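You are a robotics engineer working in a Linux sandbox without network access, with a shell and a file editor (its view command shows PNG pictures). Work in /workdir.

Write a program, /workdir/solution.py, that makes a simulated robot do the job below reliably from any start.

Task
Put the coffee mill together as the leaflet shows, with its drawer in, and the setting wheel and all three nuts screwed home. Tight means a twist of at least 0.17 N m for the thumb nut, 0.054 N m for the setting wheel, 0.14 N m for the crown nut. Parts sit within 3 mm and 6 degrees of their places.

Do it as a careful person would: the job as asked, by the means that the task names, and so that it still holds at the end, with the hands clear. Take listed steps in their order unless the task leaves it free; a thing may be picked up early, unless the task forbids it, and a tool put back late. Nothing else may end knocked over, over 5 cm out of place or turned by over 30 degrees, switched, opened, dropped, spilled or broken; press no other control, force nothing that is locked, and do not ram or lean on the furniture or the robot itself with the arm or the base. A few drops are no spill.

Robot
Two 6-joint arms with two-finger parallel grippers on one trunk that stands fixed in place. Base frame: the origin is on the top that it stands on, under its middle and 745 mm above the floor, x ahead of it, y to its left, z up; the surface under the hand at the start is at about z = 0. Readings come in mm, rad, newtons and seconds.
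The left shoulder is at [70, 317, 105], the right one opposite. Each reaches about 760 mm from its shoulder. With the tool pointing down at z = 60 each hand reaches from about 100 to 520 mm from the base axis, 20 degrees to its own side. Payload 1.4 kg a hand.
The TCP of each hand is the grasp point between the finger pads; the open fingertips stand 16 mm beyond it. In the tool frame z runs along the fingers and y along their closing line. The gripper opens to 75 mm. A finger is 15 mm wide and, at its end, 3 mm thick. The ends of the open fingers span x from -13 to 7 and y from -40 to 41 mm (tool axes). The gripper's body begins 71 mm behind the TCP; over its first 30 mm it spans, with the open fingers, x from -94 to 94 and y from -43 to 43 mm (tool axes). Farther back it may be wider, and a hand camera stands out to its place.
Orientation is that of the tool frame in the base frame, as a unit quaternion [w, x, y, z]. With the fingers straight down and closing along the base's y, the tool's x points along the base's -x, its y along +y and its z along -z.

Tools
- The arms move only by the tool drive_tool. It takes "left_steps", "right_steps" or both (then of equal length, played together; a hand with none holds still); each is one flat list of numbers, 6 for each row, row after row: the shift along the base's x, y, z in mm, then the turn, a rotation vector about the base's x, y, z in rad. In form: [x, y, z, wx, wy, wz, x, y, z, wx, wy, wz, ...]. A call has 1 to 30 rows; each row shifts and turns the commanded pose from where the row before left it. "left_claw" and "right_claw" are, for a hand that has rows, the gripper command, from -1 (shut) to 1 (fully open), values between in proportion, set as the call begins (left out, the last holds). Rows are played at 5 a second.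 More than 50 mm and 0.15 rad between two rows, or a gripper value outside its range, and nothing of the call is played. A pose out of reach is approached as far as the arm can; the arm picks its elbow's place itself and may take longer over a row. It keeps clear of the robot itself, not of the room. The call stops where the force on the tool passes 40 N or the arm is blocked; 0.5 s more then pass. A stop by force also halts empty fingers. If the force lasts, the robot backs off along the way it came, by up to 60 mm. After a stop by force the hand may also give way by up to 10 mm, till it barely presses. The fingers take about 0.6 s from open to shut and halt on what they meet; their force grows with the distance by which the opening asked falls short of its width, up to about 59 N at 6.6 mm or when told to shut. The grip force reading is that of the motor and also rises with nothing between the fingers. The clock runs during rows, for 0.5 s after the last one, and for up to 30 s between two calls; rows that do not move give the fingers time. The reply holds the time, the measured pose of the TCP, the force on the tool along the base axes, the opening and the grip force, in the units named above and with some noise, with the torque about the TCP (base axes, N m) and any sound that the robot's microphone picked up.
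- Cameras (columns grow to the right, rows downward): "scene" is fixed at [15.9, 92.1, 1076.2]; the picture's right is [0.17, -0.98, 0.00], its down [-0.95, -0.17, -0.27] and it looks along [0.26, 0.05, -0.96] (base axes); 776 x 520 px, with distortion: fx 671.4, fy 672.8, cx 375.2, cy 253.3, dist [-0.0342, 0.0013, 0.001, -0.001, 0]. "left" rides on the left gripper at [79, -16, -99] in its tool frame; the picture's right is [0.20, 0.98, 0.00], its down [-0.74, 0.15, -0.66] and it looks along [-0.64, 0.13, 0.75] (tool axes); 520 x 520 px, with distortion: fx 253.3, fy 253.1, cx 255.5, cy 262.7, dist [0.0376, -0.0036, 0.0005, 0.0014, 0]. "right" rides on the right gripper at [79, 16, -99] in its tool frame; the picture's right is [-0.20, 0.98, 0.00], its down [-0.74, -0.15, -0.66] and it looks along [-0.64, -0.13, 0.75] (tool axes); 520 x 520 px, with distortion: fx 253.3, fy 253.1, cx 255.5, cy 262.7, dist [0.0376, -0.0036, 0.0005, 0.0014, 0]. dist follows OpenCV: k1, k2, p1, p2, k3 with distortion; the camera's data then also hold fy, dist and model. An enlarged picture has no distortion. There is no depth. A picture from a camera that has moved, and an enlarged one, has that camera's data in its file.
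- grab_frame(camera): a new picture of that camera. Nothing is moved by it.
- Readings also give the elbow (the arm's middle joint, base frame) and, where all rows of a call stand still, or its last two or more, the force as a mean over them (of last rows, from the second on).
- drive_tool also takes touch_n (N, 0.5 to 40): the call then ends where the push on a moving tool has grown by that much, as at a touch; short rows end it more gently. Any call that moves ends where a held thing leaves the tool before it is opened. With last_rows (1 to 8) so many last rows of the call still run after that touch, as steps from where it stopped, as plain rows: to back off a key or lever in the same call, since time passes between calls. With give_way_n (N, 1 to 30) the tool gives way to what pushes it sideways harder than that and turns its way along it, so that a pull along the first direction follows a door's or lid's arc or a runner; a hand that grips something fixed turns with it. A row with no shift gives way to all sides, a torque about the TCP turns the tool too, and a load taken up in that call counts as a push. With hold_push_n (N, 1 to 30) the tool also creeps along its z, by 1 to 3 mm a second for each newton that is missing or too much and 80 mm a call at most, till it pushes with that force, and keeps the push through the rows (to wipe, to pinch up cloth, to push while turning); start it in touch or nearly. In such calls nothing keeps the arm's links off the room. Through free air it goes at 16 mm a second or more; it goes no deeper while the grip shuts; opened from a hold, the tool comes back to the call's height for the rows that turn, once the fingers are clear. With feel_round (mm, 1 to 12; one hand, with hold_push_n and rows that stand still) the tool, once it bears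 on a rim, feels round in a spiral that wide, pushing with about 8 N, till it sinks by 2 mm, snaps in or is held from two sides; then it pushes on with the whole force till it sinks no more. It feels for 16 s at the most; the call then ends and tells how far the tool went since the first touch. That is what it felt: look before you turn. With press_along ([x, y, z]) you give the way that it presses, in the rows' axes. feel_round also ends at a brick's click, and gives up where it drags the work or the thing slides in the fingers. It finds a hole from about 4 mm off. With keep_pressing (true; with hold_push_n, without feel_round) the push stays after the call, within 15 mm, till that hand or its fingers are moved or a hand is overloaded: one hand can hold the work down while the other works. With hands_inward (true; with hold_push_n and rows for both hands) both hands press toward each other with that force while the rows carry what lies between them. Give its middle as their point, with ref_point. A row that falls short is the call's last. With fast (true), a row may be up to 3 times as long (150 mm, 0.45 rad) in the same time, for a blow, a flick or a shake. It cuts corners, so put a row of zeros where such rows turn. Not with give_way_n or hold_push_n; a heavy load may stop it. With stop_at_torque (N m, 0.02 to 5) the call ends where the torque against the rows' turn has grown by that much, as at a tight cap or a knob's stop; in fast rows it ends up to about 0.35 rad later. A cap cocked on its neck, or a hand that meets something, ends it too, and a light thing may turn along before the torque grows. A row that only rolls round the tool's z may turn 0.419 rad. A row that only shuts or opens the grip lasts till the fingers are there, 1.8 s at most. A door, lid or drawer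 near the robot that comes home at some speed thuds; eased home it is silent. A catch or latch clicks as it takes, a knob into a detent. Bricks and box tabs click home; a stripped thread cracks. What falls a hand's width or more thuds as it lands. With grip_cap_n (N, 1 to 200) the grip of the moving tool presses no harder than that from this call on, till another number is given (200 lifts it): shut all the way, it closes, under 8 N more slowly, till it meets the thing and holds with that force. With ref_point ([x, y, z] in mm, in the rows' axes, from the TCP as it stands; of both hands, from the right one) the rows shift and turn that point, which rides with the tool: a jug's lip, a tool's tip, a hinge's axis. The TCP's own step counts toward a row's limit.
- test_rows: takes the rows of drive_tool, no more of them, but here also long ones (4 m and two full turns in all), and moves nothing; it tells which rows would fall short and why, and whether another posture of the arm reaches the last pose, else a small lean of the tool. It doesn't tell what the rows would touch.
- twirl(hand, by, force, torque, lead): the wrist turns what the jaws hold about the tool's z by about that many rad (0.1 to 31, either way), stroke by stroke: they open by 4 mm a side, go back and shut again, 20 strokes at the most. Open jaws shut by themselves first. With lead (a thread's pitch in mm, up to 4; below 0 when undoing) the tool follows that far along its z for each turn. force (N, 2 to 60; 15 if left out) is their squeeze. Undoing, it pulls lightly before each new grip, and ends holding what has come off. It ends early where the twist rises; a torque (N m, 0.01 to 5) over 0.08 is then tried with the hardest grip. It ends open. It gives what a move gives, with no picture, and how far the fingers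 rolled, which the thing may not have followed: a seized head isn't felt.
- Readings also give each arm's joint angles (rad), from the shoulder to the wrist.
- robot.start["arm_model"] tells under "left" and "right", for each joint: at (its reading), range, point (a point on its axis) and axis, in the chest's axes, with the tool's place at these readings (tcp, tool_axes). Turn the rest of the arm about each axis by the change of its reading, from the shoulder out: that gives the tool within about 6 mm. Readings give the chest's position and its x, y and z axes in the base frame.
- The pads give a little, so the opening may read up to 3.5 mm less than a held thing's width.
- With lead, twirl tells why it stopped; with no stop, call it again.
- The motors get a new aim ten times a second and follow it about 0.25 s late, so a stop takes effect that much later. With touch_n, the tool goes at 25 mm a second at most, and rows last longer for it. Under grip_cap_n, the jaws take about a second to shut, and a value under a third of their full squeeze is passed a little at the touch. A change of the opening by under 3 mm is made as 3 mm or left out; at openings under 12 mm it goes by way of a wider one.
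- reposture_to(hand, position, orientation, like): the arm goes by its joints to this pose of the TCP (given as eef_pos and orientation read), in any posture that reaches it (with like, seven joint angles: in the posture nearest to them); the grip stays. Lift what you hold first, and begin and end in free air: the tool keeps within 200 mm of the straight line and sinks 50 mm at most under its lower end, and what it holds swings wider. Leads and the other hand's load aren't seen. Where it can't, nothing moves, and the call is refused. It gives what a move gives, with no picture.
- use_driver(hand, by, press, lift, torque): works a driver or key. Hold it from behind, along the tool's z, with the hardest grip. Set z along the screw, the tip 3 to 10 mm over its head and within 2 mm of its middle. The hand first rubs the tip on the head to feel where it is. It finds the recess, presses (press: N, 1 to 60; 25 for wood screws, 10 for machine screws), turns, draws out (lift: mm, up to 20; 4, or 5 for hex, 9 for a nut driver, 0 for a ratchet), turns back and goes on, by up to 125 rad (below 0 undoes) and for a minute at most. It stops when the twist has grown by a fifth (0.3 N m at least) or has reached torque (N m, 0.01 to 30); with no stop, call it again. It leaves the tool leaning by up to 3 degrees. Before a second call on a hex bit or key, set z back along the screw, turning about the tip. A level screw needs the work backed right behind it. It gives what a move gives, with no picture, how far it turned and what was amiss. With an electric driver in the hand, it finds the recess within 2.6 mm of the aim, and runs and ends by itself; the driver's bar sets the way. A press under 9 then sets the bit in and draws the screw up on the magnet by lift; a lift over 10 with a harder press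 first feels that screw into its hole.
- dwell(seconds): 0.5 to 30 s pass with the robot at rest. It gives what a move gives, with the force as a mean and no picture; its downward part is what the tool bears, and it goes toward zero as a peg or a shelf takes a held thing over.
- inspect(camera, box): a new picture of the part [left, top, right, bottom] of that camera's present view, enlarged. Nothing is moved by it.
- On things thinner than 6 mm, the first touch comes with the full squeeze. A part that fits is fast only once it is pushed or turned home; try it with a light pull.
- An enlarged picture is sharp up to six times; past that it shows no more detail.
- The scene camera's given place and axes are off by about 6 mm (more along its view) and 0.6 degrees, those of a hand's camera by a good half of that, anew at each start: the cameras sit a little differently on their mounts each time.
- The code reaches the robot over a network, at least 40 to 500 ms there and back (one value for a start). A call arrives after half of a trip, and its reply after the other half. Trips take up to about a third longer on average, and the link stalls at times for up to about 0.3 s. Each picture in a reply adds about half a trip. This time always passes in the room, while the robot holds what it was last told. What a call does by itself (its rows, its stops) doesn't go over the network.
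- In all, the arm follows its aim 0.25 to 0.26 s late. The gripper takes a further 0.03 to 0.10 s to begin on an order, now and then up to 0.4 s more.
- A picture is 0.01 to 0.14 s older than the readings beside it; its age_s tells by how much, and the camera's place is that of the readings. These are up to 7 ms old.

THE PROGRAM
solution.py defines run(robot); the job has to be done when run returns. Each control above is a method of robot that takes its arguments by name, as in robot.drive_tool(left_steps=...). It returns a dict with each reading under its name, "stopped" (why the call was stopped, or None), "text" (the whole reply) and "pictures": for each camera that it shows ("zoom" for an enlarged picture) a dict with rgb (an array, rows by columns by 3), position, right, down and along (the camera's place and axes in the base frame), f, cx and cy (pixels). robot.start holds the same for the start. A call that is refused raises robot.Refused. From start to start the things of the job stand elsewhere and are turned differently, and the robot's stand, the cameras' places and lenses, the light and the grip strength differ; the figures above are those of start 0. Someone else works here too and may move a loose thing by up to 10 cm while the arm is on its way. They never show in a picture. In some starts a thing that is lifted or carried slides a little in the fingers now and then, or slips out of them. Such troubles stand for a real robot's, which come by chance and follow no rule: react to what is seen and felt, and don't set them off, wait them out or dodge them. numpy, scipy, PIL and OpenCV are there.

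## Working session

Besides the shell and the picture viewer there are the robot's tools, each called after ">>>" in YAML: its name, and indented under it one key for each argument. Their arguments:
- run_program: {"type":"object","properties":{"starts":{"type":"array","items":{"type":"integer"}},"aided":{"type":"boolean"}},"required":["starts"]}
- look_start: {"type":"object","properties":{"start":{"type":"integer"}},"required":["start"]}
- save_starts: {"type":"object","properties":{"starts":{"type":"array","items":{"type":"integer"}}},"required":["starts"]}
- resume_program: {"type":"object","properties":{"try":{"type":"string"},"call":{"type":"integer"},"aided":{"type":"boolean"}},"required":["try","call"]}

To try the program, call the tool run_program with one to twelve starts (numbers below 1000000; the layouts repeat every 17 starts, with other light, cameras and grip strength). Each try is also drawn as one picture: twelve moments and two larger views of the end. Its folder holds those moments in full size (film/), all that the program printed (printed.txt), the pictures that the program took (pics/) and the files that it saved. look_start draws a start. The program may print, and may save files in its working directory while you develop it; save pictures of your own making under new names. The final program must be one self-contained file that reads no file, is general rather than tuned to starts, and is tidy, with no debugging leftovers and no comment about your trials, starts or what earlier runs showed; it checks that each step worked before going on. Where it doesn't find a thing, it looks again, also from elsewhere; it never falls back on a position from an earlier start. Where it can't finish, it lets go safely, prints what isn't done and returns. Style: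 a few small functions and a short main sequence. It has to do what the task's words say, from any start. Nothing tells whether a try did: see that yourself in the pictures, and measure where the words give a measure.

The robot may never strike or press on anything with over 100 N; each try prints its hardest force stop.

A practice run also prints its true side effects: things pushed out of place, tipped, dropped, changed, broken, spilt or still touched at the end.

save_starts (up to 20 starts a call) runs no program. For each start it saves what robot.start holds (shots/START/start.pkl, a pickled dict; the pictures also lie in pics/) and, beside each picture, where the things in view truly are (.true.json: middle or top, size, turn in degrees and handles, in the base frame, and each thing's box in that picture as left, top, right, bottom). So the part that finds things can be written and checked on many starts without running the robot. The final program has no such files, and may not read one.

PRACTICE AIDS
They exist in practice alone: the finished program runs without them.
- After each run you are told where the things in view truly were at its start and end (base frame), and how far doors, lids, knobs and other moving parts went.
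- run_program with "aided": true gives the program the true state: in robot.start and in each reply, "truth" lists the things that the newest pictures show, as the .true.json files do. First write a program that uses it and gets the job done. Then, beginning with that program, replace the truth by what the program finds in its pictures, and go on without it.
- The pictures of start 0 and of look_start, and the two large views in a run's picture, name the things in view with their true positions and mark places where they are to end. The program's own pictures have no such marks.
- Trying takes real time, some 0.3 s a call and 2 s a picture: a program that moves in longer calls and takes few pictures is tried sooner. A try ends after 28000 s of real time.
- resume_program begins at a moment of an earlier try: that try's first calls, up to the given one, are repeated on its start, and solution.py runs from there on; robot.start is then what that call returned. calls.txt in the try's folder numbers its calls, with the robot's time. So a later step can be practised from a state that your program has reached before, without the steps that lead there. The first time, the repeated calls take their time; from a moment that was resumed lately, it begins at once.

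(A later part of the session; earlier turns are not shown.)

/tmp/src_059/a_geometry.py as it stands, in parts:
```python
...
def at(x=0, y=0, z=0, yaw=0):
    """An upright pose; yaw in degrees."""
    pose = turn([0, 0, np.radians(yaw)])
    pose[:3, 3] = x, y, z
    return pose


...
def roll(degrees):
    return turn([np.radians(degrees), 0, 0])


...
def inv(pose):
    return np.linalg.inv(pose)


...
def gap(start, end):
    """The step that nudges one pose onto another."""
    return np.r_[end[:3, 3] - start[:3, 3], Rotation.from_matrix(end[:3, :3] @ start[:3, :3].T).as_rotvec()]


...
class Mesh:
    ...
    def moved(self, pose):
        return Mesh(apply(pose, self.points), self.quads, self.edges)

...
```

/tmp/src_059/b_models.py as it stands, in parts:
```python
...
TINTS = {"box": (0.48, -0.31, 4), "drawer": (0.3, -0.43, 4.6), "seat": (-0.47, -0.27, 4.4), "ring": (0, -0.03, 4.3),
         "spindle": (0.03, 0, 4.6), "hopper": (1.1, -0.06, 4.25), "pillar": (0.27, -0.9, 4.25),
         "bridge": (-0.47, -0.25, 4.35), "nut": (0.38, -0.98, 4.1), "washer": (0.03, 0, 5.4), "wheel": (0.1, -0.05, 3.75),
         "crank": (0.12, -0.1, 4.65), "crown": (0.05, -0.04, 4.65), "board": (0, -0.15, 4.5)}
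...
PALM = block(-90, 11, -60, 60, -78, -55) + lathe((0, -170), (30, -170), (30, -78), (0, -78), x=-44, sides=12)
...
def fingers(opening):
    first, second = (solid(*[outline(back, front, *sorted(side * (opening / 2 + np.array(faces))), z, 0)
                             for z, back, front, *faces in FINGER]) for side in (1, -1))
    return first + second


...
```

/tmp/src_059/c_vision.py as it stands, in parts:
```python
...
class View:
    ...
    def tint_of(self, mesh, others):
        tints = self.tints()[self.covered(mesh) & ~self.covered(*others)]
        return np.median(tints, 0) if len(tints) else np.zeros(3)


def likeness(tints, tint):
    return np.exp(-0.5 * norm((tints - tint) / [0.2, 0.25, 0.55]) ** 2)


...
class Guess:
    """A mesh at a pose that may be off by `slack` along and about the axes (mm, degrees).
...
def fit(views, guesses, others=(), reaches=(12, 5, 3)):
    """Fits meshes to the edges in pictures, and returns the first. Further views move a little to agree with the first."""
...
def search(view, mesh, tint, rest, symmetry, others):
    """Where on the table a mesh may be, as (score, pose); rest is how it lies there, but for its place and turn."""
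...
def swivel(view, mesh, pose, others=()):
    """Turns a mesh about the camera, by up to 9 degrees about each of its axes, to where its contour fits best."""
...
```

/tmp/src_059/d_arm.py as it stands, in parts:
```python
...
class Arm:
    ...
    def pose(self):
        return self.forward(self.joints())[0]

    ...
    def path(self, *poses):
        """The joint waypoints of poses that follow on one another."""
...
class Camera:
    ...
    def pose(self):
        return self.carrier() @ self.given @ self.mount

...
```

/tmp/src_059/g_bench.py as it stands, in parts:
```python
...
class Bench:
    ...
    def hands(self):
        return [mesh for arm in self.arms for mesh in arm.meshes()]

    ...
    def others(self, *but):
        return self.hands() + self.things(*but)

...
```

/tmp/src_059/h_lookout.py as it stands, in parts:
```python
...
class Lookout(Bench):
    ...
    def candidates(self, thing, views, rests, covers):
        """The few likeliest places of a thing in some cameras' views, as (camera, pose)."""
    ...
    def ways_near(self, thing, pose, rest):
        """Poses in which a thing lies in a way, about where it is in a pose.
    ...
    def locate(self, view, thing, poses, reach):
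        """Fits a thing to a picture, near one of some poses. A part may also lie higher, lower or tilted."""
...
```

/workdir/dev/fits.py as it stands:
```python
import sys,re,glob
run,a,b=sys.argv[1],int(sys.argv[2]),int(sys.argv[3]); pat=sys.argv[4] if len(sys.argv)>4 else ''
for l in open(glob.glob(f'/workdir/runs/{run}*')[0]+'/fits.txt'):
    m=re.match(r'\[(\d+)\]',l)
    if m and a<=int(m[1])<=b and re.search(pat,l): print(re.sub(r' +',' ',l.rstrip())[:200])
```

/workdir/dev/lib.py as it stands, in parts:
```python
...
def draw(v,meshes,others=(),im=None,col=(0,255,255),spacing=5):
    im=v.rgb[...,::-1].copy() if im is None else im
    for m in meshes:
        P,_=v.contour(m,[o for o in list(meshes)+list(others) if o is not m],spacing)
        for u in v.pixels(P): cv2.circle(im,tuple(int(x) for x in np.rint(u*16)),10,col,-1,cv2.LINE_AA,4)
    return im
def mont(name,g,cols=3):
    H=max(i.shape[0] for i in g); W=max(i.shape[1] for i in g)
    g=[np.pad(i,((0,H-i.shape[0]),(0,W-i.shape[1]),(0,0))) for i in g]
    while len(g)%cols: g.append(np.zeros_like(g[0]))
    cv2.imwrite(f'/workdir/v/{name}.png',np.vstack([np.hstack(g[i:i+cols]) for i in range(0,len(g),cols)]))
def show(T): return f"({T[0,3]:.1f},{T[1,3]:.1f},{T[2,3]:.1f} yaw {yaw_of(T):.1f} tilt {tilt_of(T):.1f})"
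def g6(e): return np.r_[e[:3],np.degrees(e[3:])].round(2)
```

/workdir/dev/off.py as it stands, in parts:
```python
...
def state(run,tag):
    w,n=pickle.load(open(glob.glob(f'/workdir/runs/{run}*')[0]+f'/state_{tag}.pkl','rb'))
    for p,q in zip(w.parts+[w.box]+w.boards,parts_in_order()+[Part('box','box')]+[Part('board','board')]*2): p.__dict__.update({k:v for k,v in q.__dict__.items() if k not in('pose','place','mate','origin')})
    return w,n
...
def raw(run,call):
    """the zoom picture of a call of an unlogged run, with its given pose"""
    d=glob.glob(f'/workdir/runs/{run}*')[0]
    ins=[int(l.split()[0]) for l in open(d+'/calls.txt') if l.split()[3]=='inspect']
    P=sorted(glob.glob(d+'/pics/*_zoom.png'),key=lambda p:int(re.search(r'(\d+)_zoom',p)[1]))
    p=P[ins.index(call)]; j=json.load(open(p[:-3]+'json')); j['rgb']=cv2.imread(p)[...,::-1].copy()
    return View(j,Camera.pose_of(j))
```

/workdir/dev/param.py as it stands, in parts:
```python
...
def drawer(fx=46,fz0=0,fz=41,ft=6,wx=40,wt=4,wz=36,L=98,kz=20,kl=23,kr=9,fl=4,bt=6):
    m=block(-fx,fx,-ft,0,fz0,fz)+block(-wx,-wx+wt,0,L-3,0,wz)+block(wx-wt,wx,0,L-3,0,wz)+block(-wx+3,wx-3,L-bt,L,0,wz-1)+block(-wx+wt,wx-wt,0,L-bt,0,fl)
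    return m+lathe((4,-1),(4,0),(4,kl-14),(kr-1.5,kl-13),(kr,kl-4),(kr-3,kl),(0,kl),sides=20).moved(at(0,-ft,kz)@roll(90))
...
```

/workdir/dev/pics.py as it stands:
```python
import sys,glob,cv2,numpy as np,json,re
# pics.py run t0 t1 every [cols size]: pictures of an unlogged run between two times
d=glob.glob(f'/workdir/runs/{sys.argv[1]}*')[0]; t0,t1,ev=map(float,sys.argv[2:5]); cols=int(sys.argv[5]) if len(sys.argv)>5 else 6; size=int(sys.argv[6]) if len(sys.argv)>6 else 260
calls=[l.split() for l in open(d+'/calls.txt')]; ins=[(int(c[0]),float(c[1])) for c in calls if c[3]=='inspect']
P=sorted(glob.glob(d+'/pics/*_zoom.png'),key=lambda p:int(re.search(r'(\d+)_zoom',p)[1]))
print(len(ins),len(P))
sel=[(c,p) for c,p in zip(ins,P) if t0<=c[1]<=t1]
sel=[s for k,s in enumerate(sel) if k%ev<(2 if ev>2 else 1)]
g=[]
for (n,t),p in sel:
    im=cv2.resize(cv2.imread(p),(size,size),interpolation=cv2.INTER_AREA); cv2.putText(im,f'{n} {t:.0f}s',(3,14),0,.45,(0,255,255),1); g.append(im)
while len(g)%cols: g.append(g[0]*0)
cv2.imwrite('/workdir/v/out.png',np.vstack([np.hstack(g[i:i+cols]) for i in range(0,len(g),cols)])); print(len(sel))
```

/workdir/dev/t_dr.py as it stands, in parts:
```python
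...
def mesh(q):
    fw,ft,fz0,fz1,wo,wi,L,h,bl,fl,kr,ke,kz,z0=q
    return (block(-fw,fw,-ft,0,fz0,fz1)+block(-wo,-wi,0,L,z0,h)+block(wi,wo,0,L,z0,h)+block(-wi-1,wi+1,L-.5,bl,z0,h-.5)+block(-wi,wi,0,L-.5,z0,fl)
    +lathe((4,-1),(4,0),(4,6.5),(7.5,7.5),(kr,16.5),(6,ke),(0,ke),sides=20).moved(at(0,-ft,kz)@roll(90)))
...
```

```bash
cd /workdir && for s in 170 171 175 176 178 183 184 185 186; do echo "== $s"; a=$(grep -a "== crown" runs/058_start$s/out.txt | head -1 | sed 's/^\[\([0-9]*\).*/\1/'); python dev/fits.py 058_start$s $a $((a+60)) 'crown|seen' | grep -v locate | cut -c1-130 | head -14; done
```

```text
== 170
[1047] fit check_hold [1047] crown 0.81/236 (327.1,-229.5,31.2 yaw 90.6 tilt 1.3)[-0.1 -0.1 -0.3 0. 0. -0.2]
[1047] fit check_hold [1047] crown 0.81/236 (327.0,-229.5,31.3 yaw 90.7 tilt 1.3)[ 0.4 -0.1 -0.4 0. 0. -0.2]
[1051] fit check_hold [1051] crown 0.85/237 (121.7,0.3,30.0 yaw 149.1 tilt 0.8)[-0.2 -0.2 0.2 0. 0.1 -0.6]
[1051] fit check_hold [1051] crown 0.85/237 (121.7,0.3,30.0 yaw 149.1 tilt 0.8)[-0.2 -0.2 0.2 0. 0.1 -0.6]
[1067] fit check_hold [1067] crown 0.74/238 (121.1,3.1,20.7 yaw 149.3 tilt 1.3)[ 0.4 0.2 -0.8 0. -0.5 -0.8]
[1067] fit check_hold [1067] crown 0.74/238 (121.1,3.1,20.7 yaw 149.3 tilt 1.3)[ 0.4 -0.7 -0.5 0.1 -0.5 -0.8]
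[1072] fit check_hold [1072] crown 0.81/241 (237.2,86.0,177.0 yaw -121.2 tilt 1.0)[ 0. -0. -0. -0. 0. -0.5]
[1072] fit check_hold [1072] crown 0.81/241 (237.2,86.0,177.0 yaw -121.2 tilt 1.0)[ 0. -0. -0. -0. 0. -0.5]
[1074] fit fit_mill [1073, 1074] crown 0.88/88 [ 0.7 0. -0.5 -0.1 -0.5 0.1] - 0.78/2205 [ 0.9 -0.6 0.4 -0.1 -0.4 -0. ] [0. 0. 0.] 
[1074] seen (2.54,0.10,176.9) yaw -30.6 tilt 1.1 [ -0.73 -0.44 142.4 ] [([2.8, 0.6, 177.5], 159.0, 1)]
[1079] fit fit_mill [1078, 1079] crown 0.85/186 [-0.2 -0. 0.3 -0.1 -0.1 0.2] - 0.78/1097 [-0.1 0.4 -0.5 -0. -0.3 0.2] crank 0.80/6
[1079] seen (-0.37,-0.28,168.1) yaw -30.8 tilt 0.4 [ -0.74 -0.47 142.4 ] [([-0.1, -0.5, 168.5], 158.0, 0)]
[1082] fit fit_mill [1081, 1082] crown 0.86/184 [ 0. 0. -0.1 0. 0.2 0.1] - 0.79/1204 [ 0.5 -0.1 -0.1 -0.1 -0.5 -0.1] crank 0.79/66
[1082] seen (-0.86,-0.14,157.9) yaw -30.6 tilt 0.6 [ -1.15 -0.43 142.4 ] [([-1.1, -0.5, 157.5], 158.0, 0)]
== 171
[1009] fit check_hold [1009] crown 0.82/227 (301.4,-443.9,30.6 yaw 87.9 tilt 2.4)[-0.7 0.4 -0.4 0.8 0.9 0.2]
[1009] fit check_hold [1009] crown 0.82/227 (301.4,-443.9,30.6 yaw 87.9 tilt 2.4)[-0.4 0.2 -0. 0.8 0.9 0.2]
[1012] fit check_hold [1012] crown 0.85/227 (231.5,-96.5,180.6 yaw -150.5 tilt 0.9)[-0.1 -0.2 0.1 -0.1 0.1 0. ]
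[1012] fit check_hold [1012] crown 0.84/228 (231.5,-96.5,180.6 yaw -150.6 tilt 0.9)[-0.1 -0.2 0.1 -0.1 0.1 0. ]
[1014] fit fit_mill [1013, 1014] crown 0.91/100 [ 0.2 0.4 -0.4 0.2 0. 0.1] - 0.79/2243 [-1.1 0.2 0. -0.1 0.4 0.3] [ 0. -0. -0.] [-
[1014] seen (-0.82,-1.51,179.3) yaw 120.8 tilt 0.4 [ 0.01 -0.21 142.4 ] [([-1.0, -1.5, 179.5], -69.0, 0)]
[1018] fit fit_mill [1017, 1018] crown 0.86/200 [-0. 0.7 -0.3 0.2 -0. 0.3] - 0.84/1005 [-0.3 -0.5 -0.3 -0.1 0.5 0.1] crank 0.73/73
[1018] seen (0.20,-0.58,167.3) yaw 120.8 tilt 0.6 [ -0.02 -0.2 142.4 ] [([0.0, -0.5, 167.5], -69.0, 1)]
[1021] fit fit_mill [1020, 1021] crown 0.83/196 [-0. -0.6 0.4 -0.2 -0.1 0.2] - 0.82/1047 [ 0.2 0.4 -0.7 -0.1 0.5 -0. ] crank 0.76/
[1021] seen (-0.29,-0.19,157.9) yaw 121.2 tilt 0.5 [ -0.43 -0.15 142.4 ] [([0.0, -0.5, 158.5], -69.0, 1)]
[1055] fit fit_mill [1054, 1055] crown 0.81/266 [-0.3 1.3 -0.6 -0.7 0.2 0.8] - 0.68/1977 [-1.3 -0.4 -0.5 -0.4 0.4 0.4] [ 0. 0. -0.
== 175
[942] fit check_hold [942] crown 0.75/234 (311.6,-202.4,29.4 yaw 89.7 tilt 2.2)[-0.5 -0.5 -0.5 -0.1 0.6 -0.4]
[942] fit check_hold [942] crown 0.77/233 (311.5,-202.5,29.5 yaw 89.8 tilt 2.2)[ 0.3 0. -0.3 -0.2 0.6 -0.3]
[946] fit check_hold [946] crown 0.82/235 (121.4,1.4,30.4 yaw 119.5 tilt 1.2)[-0.2 -0.1 0.2 0.2 0.2 -0.3]
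[946] fit check_hold [946] crown 0.82/235 (121.4,1.4,30.4 yaw 119.5 tilt 1.2)[-0.2 -0.1 0.2 0.2 0.2 -0.3]
[963] fit check_hold [963] crown 0.75/233 (120.2,4.3,22.8 yaw 120.2 tilt 1.8)[ 0. -0. -0.3 0.2 0.6 0.2]
[963] fit check_hold [963] crown 0.75/233 (120.2,4.5,23.0 yaw 120.2 tilt 1.6)[ 0.1 -0.8 -0.7 0.2 0.5 0.1]
[968] fit check_hold [968] crown 0.88/233 (256.9,98.5,179.6 yaw -140.9 tilt 1.2)[-0.3 -0.1 0.2 0.1 -0.1 -0.3]
[968] fit check_hold [968] crown 0.88/233 (256.9,98.5,179.6 yaw -140.9 tilt 1.2)[-0.3 -0.1 0.2 0.1 -0.1 -0.3]
[970] fit fit_mill [969, 970] crown 0.93/76 [-0. -0.2 -0.1 -0.2 0. 0.1] - 0.74/2183 [ 1.4 0.8 0.8 0.3 -0.7 0.1] [-0. 0. -0.] [ 0.2
[970] seen (2.52,0.22,178.5) yaw -60.4 tilt 0.7 [ -0.15 1.48 142.4 ] [([3.5, 0.0, 178.5], 129.0, 1)]
[974] fit fit_mill [973, 974] crown 0.83/150 [ 0.5 0.3 -0.4 -0. 0.4 0. ] - 0.63/1028 [-0.5 -0.4 -0.6 0.1 -0.4 0.5] crank 0.75/755 
[974] seen (-0.39,2.14,167.2) yaw -60.8 tilt 0.3 [ -0.13 0.76 142.4 ] [([0.8, 1.5, 167.5], 129.0, 1)]
[981] fit fit_mill [980, 981] crown 0.83/153 [-0.2 -0.1 0.3 0.1 -0.4 -0.1] - 0.63/1039 [ 0.3 0.1 -0.5 0.1 -0.4 -0.1] crank 0.76/75
[981] seen (-0.42,0.95,166.5) yaw -60.8 tilt 0.3 [ -0.07 0.72 142.4 ] [([0.6, 0.5, 166.5], 129.0, 1)]
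== 176
[936] fit check_hold [936] crown 0.83/217 (310.4,-219.8,30.7 yaw 92.3 tilt 1.8)[ 0.5 0.4 -0.1 -0.2 0.5 -0.3]
[936] fit check_hold [936] crown 0.81/217 (310.5,-219.8,30.6 yaw 92.0 tilt 1.8)[-0.4 -0.2 0.3 -0.2 0.5 -0.6]
[940] fit check_hold [940] crown 0.86/216 (121.6,1.7,27.7 yaw 119.9 tilt 0.7)[-0. 0. -0. -0. 0. -0.2]
[940] fit check_hold [940] crown 0.86/216 (121.6,1.7,27.7 yaw 119.9 tilt 0.7)[-0. 0. -0. -0. 0. -0.2]
[956] fit check_hold [956] crown 0.72/244 (119.9,6.2,19.2 yaw 119.2 tilt 2.3)[ 0.2 -0.9 -1.2 1.2 -0.4 -0.4]
[956] fit check_hold [956] crown 0.73/246 (119.9,6.1,19.1 yaw 119.1 tilt 2.3)[ 0.2 -1.2 -1.1 1.2 -0.3 -0.6]
[961] fit check_hold [961] crown 0.83/253 (240.1,84.2,179.7 yaw -152.0 tilt 1.8)[-1. -0. 0.9 0.3 -0.6 -0.6]
[961] fit check_hold [961] crown 0.83/252 (240.1,84.2,179.7 yaw -151.9 tilt 1.8)[-0.3 -0. 0.4 0.3 -0.6 -0.6]
[963] fit fit_mill [962, 963] crown 0.87/88 [-0. -0.1 -0.1 -0.1 -0.2 0. ] - 0.80/2171 [ 1.5 0. -0. 0.2 -0.5 -0.3] [-0. 0. 0.] [-0.
[963] seen (3.35,1.06,179.3) yaw -60.7 tilt 1.3 [ -0.42 0.69 142.4 ] [([4.6, 1.7, 179.5], 129.0, 2)]
[966] fit fit_mill [965, 966] crown 0.85/188 [ 0.4 0. -0.1 -0.1 -0.4 -0.2] - 0.76/1088 [-0.3 -0.4 -0.4 0.1 -0.2 0. ] crank 0.74/70
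[966] seen (-0.70,1.49,168.2) yaw -60.9 tilt 0.9 [ -0.31 0.16 142.4 ] [([0.7, 1.5, 168.5], 129.0, 1)]
[970] fit fit_mill [969, 970] crown 0.90/192 [-0.4 -0. 0.1 -0.1 0.5 0.1] - 0.76/1126 [-0.3 0.2 -0.5 0.1 -0.2 -0. ] crank 0.75/701 
[970] seen (0.24,-0.27,166.3) yaw -60.8 tilt 0.3 [ -0.27 0.1 142.4 ] [([1.7, 0.6, 166.5], 129.0, 0)]
== 178
[974] fit check_hold [974] crown 0.80/245 (327.5,-196.4,33.5 yaw 90.4 tilt 1.2)[-0.3 -0.4 0.3 -0.6 0.1 0.2]
[974] fit check_hold [974] crown 0.80/244 (327.5,-196.5,33.6 yaw 90.3 tilt 1.2)[ 0.2 -0. -0.2 -0.6 0.1 0.2]
[977] fit check_hold [977] crown 0.86/243 (119.0,-15.1,29.5 yaw 120.0 tilt 0.8)[-0.1 -0.1 0.1 0.2 0. 0.1]
[977] fit check_hold [977] crown 0.86/243 (119.0,-15.1,29.5 yaw 120.0 tilt 0.8)[-0.1 -0.1 0.1 0.2 0. 0.1]
[999] fit check_hold [999] crown 0.77/254 (118.9,-12.9,22.9 yaw 120.1 tilt 1.1)[ 0. 0.3 -0.2 -0.3 -0.4 0. ]
[999] fit check_hold [999] crown 0.78/253 (118.9,-12.8,22.9 yaw 119.8 tilt 1.2)[ 0.4 -0.4 -0.2 -0.2 -0.3 -0.3]
[1005] fit check_hold [1005] crown 0.81/254 (227.2,93.2,182.0 yaw 179.2 tilt 0.4)[-0.3 -0. 0.1 -0.1 0.2 0.4]
[1005] fit check_hold [1005] crown 0.81/254 (227.2,93.2,182.0 yaw 179.2 tilt 0.4)[-0.3 -0. 0.1 -0.1 0.2 0.4]
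[1007] fit fit_mill [1006, 1007] crown 0.88/91 [ 0.5 -0. -0.4 -0. -0.2 -0. ] - 0.82/2177 [ 1.2 0.1 0.6 0.1 -0.5 -0.2] [-0. 0. -0.]
[1007] seen (3.58,1.00,178.8) yaw -90.0 tilt 0.1 [ -0.69 0.41 142.4 ] [([4.8, 1.6, 178.5], 95.0, 0)]
[1011] fit fit_mill [1010, 1011] crown 0.88/185 [ 0.2 0. 0. 0. -0.2 -0. ] - 0.82/1127 [-0.6 -0.2 -0.2 0.1 -0.3 0.1] crank 0.78/690
[1011] seen (-0.38,0.94,167.5) yaw -90.5 tilt 0.5 [ -0.77 0.3 142.4 ] [([0.8, 1.5, 167.5], 95.0, 0)]
[1014] fit fit_mill [1013, 1014] crown 0.66/190 [ 0.8 0.3 -0.8 0.6 1.1 -0.4] - 0.77/1204 [ 0.6 0.1 -1.5 0.1 -0.1 -0. ] crank 0.77/
[1014] seen (-1.57,2.27,156.1) yaw -90.9 tilt 0.5 [ -1.44 0.28 142.4 ] [([-0.2, 1.5, 157.5], 95.0, 0)]
== 183
[957] fit check_hold [957] crown 0.82/240 (318.8,-425.2,29.0 yaw 95.2 tilt 0.4)[ 0.1 -0.2 -0.6 -0.7 -0.7 0.6]
[957] fit check_hold [957] crown 0.82/241 (318.8,-425.2,29.0 yaw 95.2 tilt 0.4)[ 0.4 -0.4 -0.2 -0.7 -0.7 0.5]
[960] fit check_hold [960] crown 0.92/238 (231.4,-104.6,175.9 yaw -148.8 tilt 0.8)[-0. -0.2 0.1 -0.1 -0. 0.7]
[960] fit check_hold [960] crown 0.92/238 (231.4,-104.6,175.9 yaw -148.8 tilt 0.8)[-0. -0.2 0.1 -0.1 -0. 0.7]
[962] fit fit_mill [961, 962] crown 0.93/94 [ 0.1 -0. 0.1 0.6 -0. 0.1] - 0.77/2063 [-0.8 -1.1 0.7 -0.5 0.2 0.2] [ 0. -0. -0.] [-0.
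[962] seen (-0.34,-2.17,177.7) yaw 120.8 tilt 0.7 [ -1.05 -0.69 142.4 ] [([2.0, -1.5, 177.5], -68.0, 0)]
[967] fit fit_mill [966, 967] crown 0.90/204 [ 0. 0.7 -0.6 -0.1 -0.2 0.1] - 0.80/1062 [ 0.4 0.3 -0.6 -0.4 -0. -0.2] crank 0.73/735
[967] seen (-0.04,-0.49,167.5) yaw 120.9 tilt 0.2 [ -1.25 -0.83 142.4 ] [([1.0, 0.5, 167.5], -68.0, 1)]
[972] fit fit_mill [971, 972] crown 0.91/203 [-0. 0.1 -0.1 0.1 0.1 -0.1] - 0.81/1053 [-0.1 -0.2 -0.5 -0.4 0. -0.1] crank 0.74/739 
[972] seen (-1.39,-0.82,167.0) yaw 120.8 tilt 0.0 [ -1.23 -0.86 142.4 ] [([0.0, 0.5, 167.5], -68.0, 1)]
[975] fit fit_mill [974, 975] crown 0.89/201 [ 0. -0.2 0.1 0.1 -0.1 0.2] - 0.82/1059 [-0.4 -0.2 -0.5 -0.2 0.1 0.2] crank 0.73/750 
[975] seen (-0.56,-0.84,157.8) yaw 121.0 tilt 0.2 [ -1.1 -0.91 142.4 ] [([1.0, 0.5, 158.5], -68.0, 0)]
[1007] fit fit_mill [1006, 1007] crown 0.84/273 [ 0.2 -0.3 -0.3 -0.7 0.2 -0.3] - 0.65/1912 [-0.2 -1.5 0. -0.5 0.2 -1.5] [ 0. -0. 0
== 184
[922] fit check_hold [922] crown 0.75/248 (211.9,-187.5,34.0 yaw 83.8 tilt 1.1)[ 0.5 -0.6 -0.7 0.4 0.2 -0.2]
[922] fit check_hold [922] crown 0.75/247 (211.9,-187.6,33.9 yaw 83.9 tilt 1.1)[ 0.4 -0.3 -0.4 0.4 0.2 -0. ]
[926] fit check_hold [926] crown 0.79/251 (257.3,131.5,172.4 yaw 159.4 tilt 0.7)[ 0. 0. -0. 0.1 -0. -0.4]
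[926] fit check_hold [926] crown 0.78/251 (257.3,131.5,172.4 yaw 159.4 tilt 0.7)[ 0. 0. -0. 0.1 -0. -0.4]
[928] fit fit_mill [927, 928] crown 0.86/93 [-0.2 -0.2 -0.2 -0.2 0.5 0.1] - 0.76/2204 [ 1.3 0.9 -1.2 0.1 -0.3 -0. ] [-0. 0. 0.] [ 
[928] seen (2.01,-0.18,172.6) yaw -120.2 tilt 1.1 [ -1.02 1.1 142.4 ] [([2.7, 0.1, 173.5], 69.0, 1)]
[931] fit fit_mill [930, 931] crown 0.69/203 [ 0.6 0.2 -0.2 -0.2 -0.4 0.2] - 0.74/1132 [ 1.5 -0.5 -1.7 -0.3 -0.4 -0.2] crank 0.73/
[931] seen (-1.07,2.97,167.2) yaw -119.7 tilt 0.4 [ -0.91 0.68 142.4 ] [([-0.1, 1.7, 168.5], 69.0, 1)]
[934] fit fit_mill [933, 934] crown 0.85/211 [-1.4 -0.5 0.9 -0.4 0.4 0.7] - 0.73/1164 [ 0.6 0.4 -1.4 -0.3 -0.3 -0. ] crank 0.74/79
[934] seen (0.04,-1.04,167.6) yaw -118.9 tilt 0.6 [ -0.85 0.75 142.4 ] [([0.5, -0.5, 168.5], 69.0, 0)]
[938] fit fit_mill [937, 938] crown 0.85/205 [ 0.3 0.2 -0.2 0.2 0.1 -0.1] - 0.75/1140 [ 0.1 -0.1 -0.7 -0.3 -0.2 0. ] crank 0.74/78
[938] seen (-0.66,0.51,167.9) yaw -119.1 tilt 0.1 [ -0.99 0.86 142.4 ] [([-0.2, 0.7, 168.5], 69.0, 1)]
[941] fit fit_mill [940, 941] crown 0.86/201 [ 0.5 0.1 -0.4 -0.1 0.3 0.1] - 0.74/1232 [ 0.9 0.4 -0.5 -0.3 -0.4 -0.1] crank 0.70/74
[941] seen (-0.55,0.61,157.7) yaw -118.9 tilt 0.4 [ -0.79 0.64 142.4 ] [([-0.2, 0.7, 157.5], 68.0, 0)]
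== 185
[1009] fit check_hold [1009] crown 0.77/230 (310.3,-232.4,30.2 yaw 87.3 tilt 1.4)[ 0.3 0.1 0.1 0.4 0.3 -0.1]
[1009] fit check_hold [1009] crown 0.77/229 (310.3,-232.4,30.1 yaw 87.1 tilt 1.4)[ 0.5 0.2 -0.4 0.4 0.3 -0.2]
[1013] fit check_hold [1013] crown 0.88/232 (122.0,5.5,30.0 yaw 120.1 tilt 1.3)[-0. -0. 0. -0.1 0.1 0. ]
[1013] fit check_hold [1013] crown 0.88/232 (122.0,5.5,30.0 yaw 120.1 tilt 1.3)[-0. -0. 0. -0.1 0.1 0. ]
[1030] fit check_hold [1030] crown 0.74/244 (120.1,0.4,20.3 yaw 120.3 tilt 1.8)[ 0.1 -0.5 -1. 0.8 0.6 0.4]
[1030] fit check_hold [1030] crown 0.74/244 (120.1,0.4,20.3 yaw 120.3 tilt 1.8)[ 0.1 -0.4 -0.5 0.8 0.6 0.4]
[1034] fit check_hold [1034] crown 0.81/244 (248.3,103.1,178.6 yaw -170.1 tilt 0.5)[-0.4 0.1 0.3 0.2 -0.1 -0.1]
[1034] fit check_hold [1034] crown 0.81/244 (248.3,103.1,178.6 yaw -170.1 tilt 0.5)[-0.4 0.1 0.3 0.2 -0.1 -0.1]
[1036] fit fit_mill [1035, 1036] crown 0.85/97 [-0.2 -0.1 -0.1 -0.1 0.2 0.2] - 0.72/2396 [ 0.4 1.1 0.6 0.5 -0.3 -0.3] [-0. 0. 0.] 
[1036] seen (0.17,0.40,178.2) yaw -90.3 tilt 0.3 [ -0.94 1.17 142.4 ] [([2.5, -0.8, 178.5], 96.0, 1)]
== 186
[969] fit check_hold [969] crown 0.82/235 (338.7,-185.4,42.6 yaw 93.5 tilt 0.4)[ 0.4 -0.2 0.2 -0.1 -0.2 -0.6]
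[969] fit check_hold [969] crown 0.82/233 (338.7,-185.4,42.6 yaw 93.7 tilt 0.4)[ 0.5 -0.4 -0.3 -0.1 -0.2 -0.4]
[973] fit check_hold [973] crown 0.86/237 (259.7,118.0,173.4 yaw 159.5 tilt 0.8)[ 0.1 0. -0. -0. 0. -0.2]
[973] fit check_hold [973] crown 0.86/237 (259.7,118.0,173.4 yaw 159.5 tilt 0.8)[ 0.1 0. -0. -0. 0. -0.2]
[975] fit fit_mill [974, 975] crown 0.81/76 [ 0.1 -0. -0.2 -0. 0.1 -0. ] - 0.81/2282 [ 1.4 0.3 -1.1 -0.1 -0.3 -0.2] [-0. 0. 0.] [ 
[975] seen (0.56,-0.20,171.1) yaw -120.4 tilt 1.1 [ 0.03 -0.19 142.4 ] [([0.4, 0.5, 171.5], 69.0, 1)]
[978] fit fit_mill [977, 978] crown 0.83/171 [ 0.1 0. 0. -0.1 -0.1 0.1] - 0.81/1094 [ 0. -0.2 -0.2 -0. -0.3 -0.2] crank 0.76/696 [
[978] seen (-0.61,0.68,166.0) yaw -120.1 tilt 0.0 [ -0.11 -0.34 142.4 ] [([-0.4, 1.7, 166.5], 69.0, 0)]
[984] fit fit_mill [983, 984] crown 0.86/155 [-0.2 -0.2 0.1 -0.4 -0.1 0.2] - 0.80/1088 [ 0.7 0.2 -1. -0.1 -0.3 0. ] crank 0.76/685
[984] seen (-0.48,0.45,166.5) yaw -119.7 tilt 0.3 [ -0.08 -0.4 142.4 ] [([-0.6, 0.7, 166.5], 69.0, 1)]
[987] fit fit_mill [986, 987] crown 0.86/159 [-0. 0. -0. -0.1 0.1 0.1] - 0.81/1103 [ 0.3 0.5 -0.6 -0.1 -0.4 -0.1] crank 0.78/692 [
[987] seen (0.31,-0.85,166.8) yaw -120.1 tilt 0.5 [ -0.04 -0.38 142.4 ] [([0.3, -0.4, 167.5], 68.0, 0)]
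[990] fit fit_mill [989, 990] crown 0.81/182 [-0.2 -0. 0.2 0.2 -0. -0.1] - 0.80/1188 [ 1.2 0.1 -0.7 -0.2 -0.5 -0.1] crank 0.71/659
[990] seen (0.07,-0.55,158.0) yaw -120.0 tilt 0.5 [ -0.41 -0.63 142.4 ] [([-0.6, 0.7, 157.5], 68.0, 0)]
```

```bash
cd /workdir && python dev/pics.py 059_start197 275 480 1 9 200
```

```text
381 381
50
```

View /workdir/v/out.png

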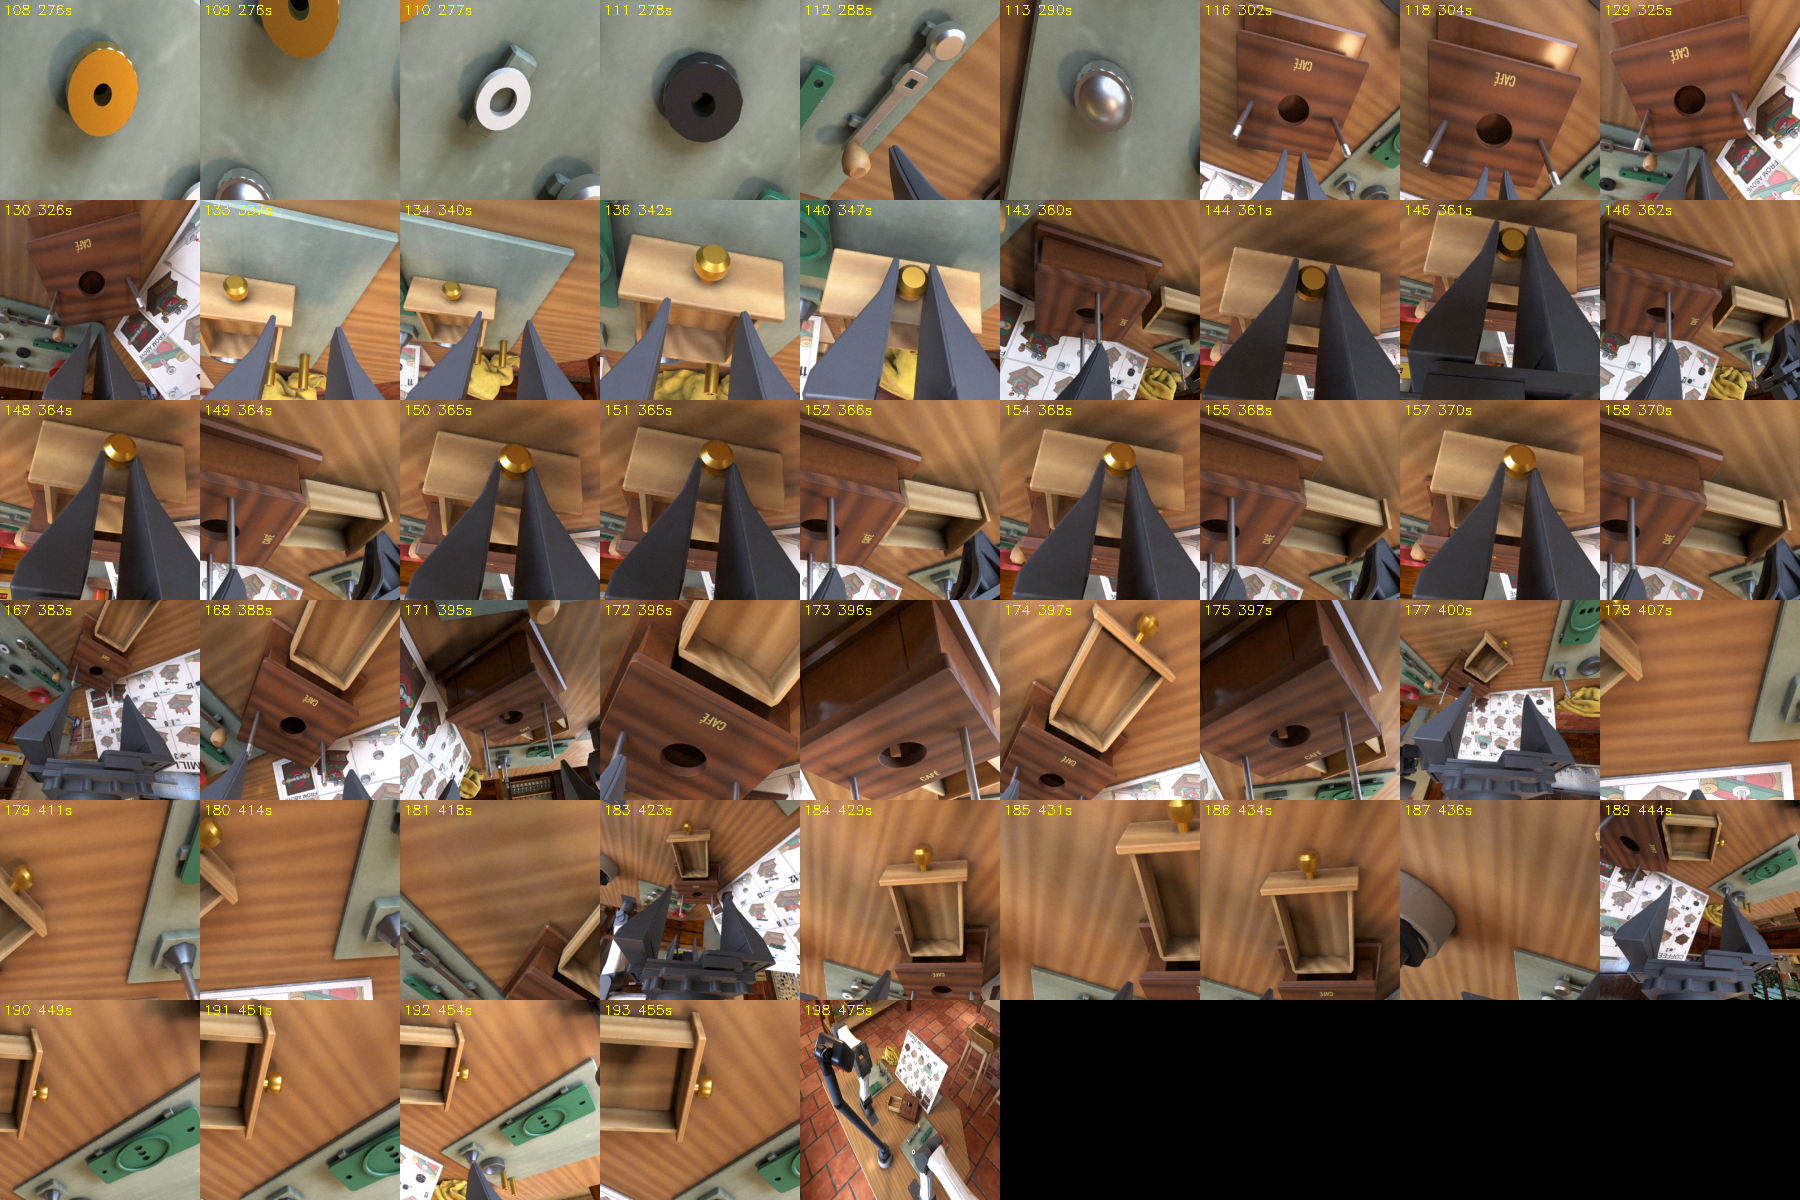

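```bash
cd /workdir && cat > /tmp/d197.py <<'E'
import sys; sys.path.insert(0,'/workdir/dev')
from off import *
w,n=state('058_start170','cal')
for p in w.parts: p.pose=None
B=at(315,94,0,-148)@at(0,8.5); w.box.pose=B
D=B@at(4,-82,10)@roll(6)@at(0,82-171,0)
w.drawer.pose=D
given={a.side:w.cameras[a].given for a in w.arms}
def fixed(call,side,corr=None):
    v=raw('059_start197',call)
    if corr is None:
        tool=v.pose@inv(given[side]); H=[fingers(75).moved(tool),PALM.moved(tool)]
        s=swivel(v,w.box.mesh,B,H+[w.drawer.mesh.moved(D)]); g=fit([v],[Guess(w.box.mesh,s,[8,8,8,3,3,3])],H+[w.drawer.mesh.moved(D)],(18,10,5,3))
        corr=B@inv(g.pose); print(call,'box support',round(g.support,2),g6(gap(g.pose,B)))
    v.pose=corr@v.pose; tool=v.pose@inv(given[side]); w.hands=lambda:[fingers(75).moved(tool),PALM.moved(tool)]
    return v,corr
ims=[]
for call,zs in ((177,(178,179,180,181)),(183,(184,185,186,187)),(189,(190,191,192,193))):
    v,corr=fixed(call,'left')
    ims.append(draw(v,[w.box.mesh.moved(B),w.drawer.mesh.moved(D)],w.hands()))
    th=w.drawer; cov=w.others(th)
    print(' tint',v.tint_of(th.mesh.moved(D),cov),TINTS['drawer'])
    C=w.candidates(th,[(None,v)],th.rests,cov)
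    for c,p in C: print('  cand',show(inv(B)@p))
    found=sorted(search(v,th.mesh,TINTS['drawer'],at(z=8),360,cov),key=lambda x:-x[0])[:6]
    for s,p in found: print('  search',round(s,2),show(inv(B)@p),round(likeness(v.tint_of(th.mesh.moved(p),cov),TINTS['drawer']),2))
    for z in zs:
        vz,_=fixed(z,'left',corr)
        if z in (184,186):
            for c,p in C:
                g=w.locate(vz,th,w.ways_near(th,p,th.rests[0]),20); print('   locate',z,round(g.support,2),g.seen,show(inv(B)@g.pose))
            g=w.locate(vz,th,[D],20); print('   locate true',z,round(g.support,2),g.seen,show(inv(B)@g.pose)); ims.append(draw(vz,[th.mesh.moved(g.pose)],cov))
mont('out',ims,3)
E
time python /tmp/d197.py
```

```text
177 box support 0.67 [-1.61  5.32 -3.28 -0.72  1.58  2.56]
 tint [ 0.3  -0.39  4.45] (0.3, -0.43, 4.6)
  cand (61.3,-184.4,8.0 yaw -64.1 tilt 0.0)
  cand (-125.9,-176.2,8.0 yaw -121.2 tilt 0.0)
  cand (-64.2,-137.0,8.0 yaw 143.0 tilt 0.0)
  cand (-10.4,-248.9,8.0 yaw 55.3 tilt 0.0)
  search 0.25 (-125.9,-176.2,8.0 yaw -121.2 tilt 0.0) 0.88
  search 0.25 (-10.4,-248.9,8.0 yaw 55.3 tilt 0.0) 0.86
  search 0.25 (-64.2,-137.0,8.0 yaw 143.0 tilt 0.0) 0.88
  search 0.25 (-73.4,-211.1,8.0 yaw 54.9 tilt 0.0) 0.9
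  search 0.25 (61.3,-184.4,8.0 yaw -64.1 tilt 0.0) 0.98
  search 0.24 (-148.1,-162.9,8.0 yaw -119.5 tilt 0.0) 0.89
183 box support 0.8 [-2.74  4.85 -4.23 -0.36  2.37  2.96]
 tint [ 0.34 -0.41  4.42] (0.3, -0.43, 4.6)
  cand (59.8,-211.2,8.0 yaw 90.9 tilt 0.0)
  cand (-3.2,-184.0,8.0 yaw 174.7 tilt 0.0)
  cand (88.1,-52.3,8.0 yaw -114.5 tilt 0.0)
  cand (167.8,-93.1,8.0 yaw 58.0 tilt 0.0)
  search 0.24 (-3.2,-184.0,8.0 yaw 174.7 tilt 0.0) 0.91
  search 0.24 (59.8,-211.2,8.0 yaw 90.9 tilt 0.0) 0.92
  search 0.23 (88.1,-52.3,8.0 yaw -114.5 tilt 0.0) 0.94
  search 0.23 (167.8,-93.1,8.0 yaw 58.0 tilt 0.0) 0.94
  search 0.23 (103.6,-181.0,8.0 yaw 132.9 tilt 0.0) 0.92
  search 0.22 (152.0,-121.1,8.0 yaw 166.3 tilt 0.0) 0.9
   locate 184 0.44 300 (-1.5,-178.9,11.0 yaw -179.9 tilt 5.9)
   locate 184 0.36 251 (-5.1,-273.8,7.8 yaw 0.4 tilt 0.0)
   locate 184 0.23 299 (75.1,-50.6,16.4 yaw -129.2 tilt 0.0)
   locate 184 0.26 297 (93.2,-49.0,7.8 yaw -117.9 tilt 0.0)
   locate true 184 0.87 430 (3.9,-167.5,0.9 yaw 0.4 tilt 6.4)
   locate 186 0.42 330 (-41.8,-202.2,-3.1 yaw -89.8 tilt 12.9)
   locate 186 0.44 312 (-1.9,-177.5,8.0 yaw 179.9 tilt 5.6)
   locate 186 0.24 253 (86.6,-39.0,8.0 yaw -125.9 tilt 0.0)
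   locate 186 0.36 198 (98.2,-38.4,9.1 yaw -121.8 tilt 14.7)
   locate true 186 0.89 480 (3.9,-167.5,0.9 yaw 0.4 tilt 6.3)
189 box support 0.71 [ 3.07  3.63 -3.56 -0.38  0.4   2.84]
 tint [ 0.32 -0.41  4.45] (0.3, -0.43, 4.6)
  cand (57.4,-187.8,8.0 yaw -151.7 tilt 0.0)
  cand (-7.3,-225.9,8.0 yaw 57.7 tilt 0.0)
  cand (14.4,-164.9,8.0 yaw 137.2 tilt 0.0)
  cand (-70.9,-115.5,8.0 yaw 156.1 tilt 0.0)
  search 0.23 (-7.3,-225.9,8.0 yaw 57.7 tilt 0.0) 0.85
  search 0.23 (57.4,-187.8,8.0 yaw -151.7 tilt 0.0) 0.92
  search 0.22 (14.4,-164.9,8.0 yaw 137.2 tilt 0.0) 0.87
  search 0.22 (-70.9,-115.5,8.0 yaw 156.1 tilt 0.0) 0.87
  search 0.21 (-38.0,-218.5,8.0 yaw 39.8 tilt 0.0) 0.86
  search 0.21 (-158.5,-510.0,8.0 yaw 161.3 tilt 0.0) 0.9
real	0m32.873s
user	0m32.777s
sys	0m0.104s
```

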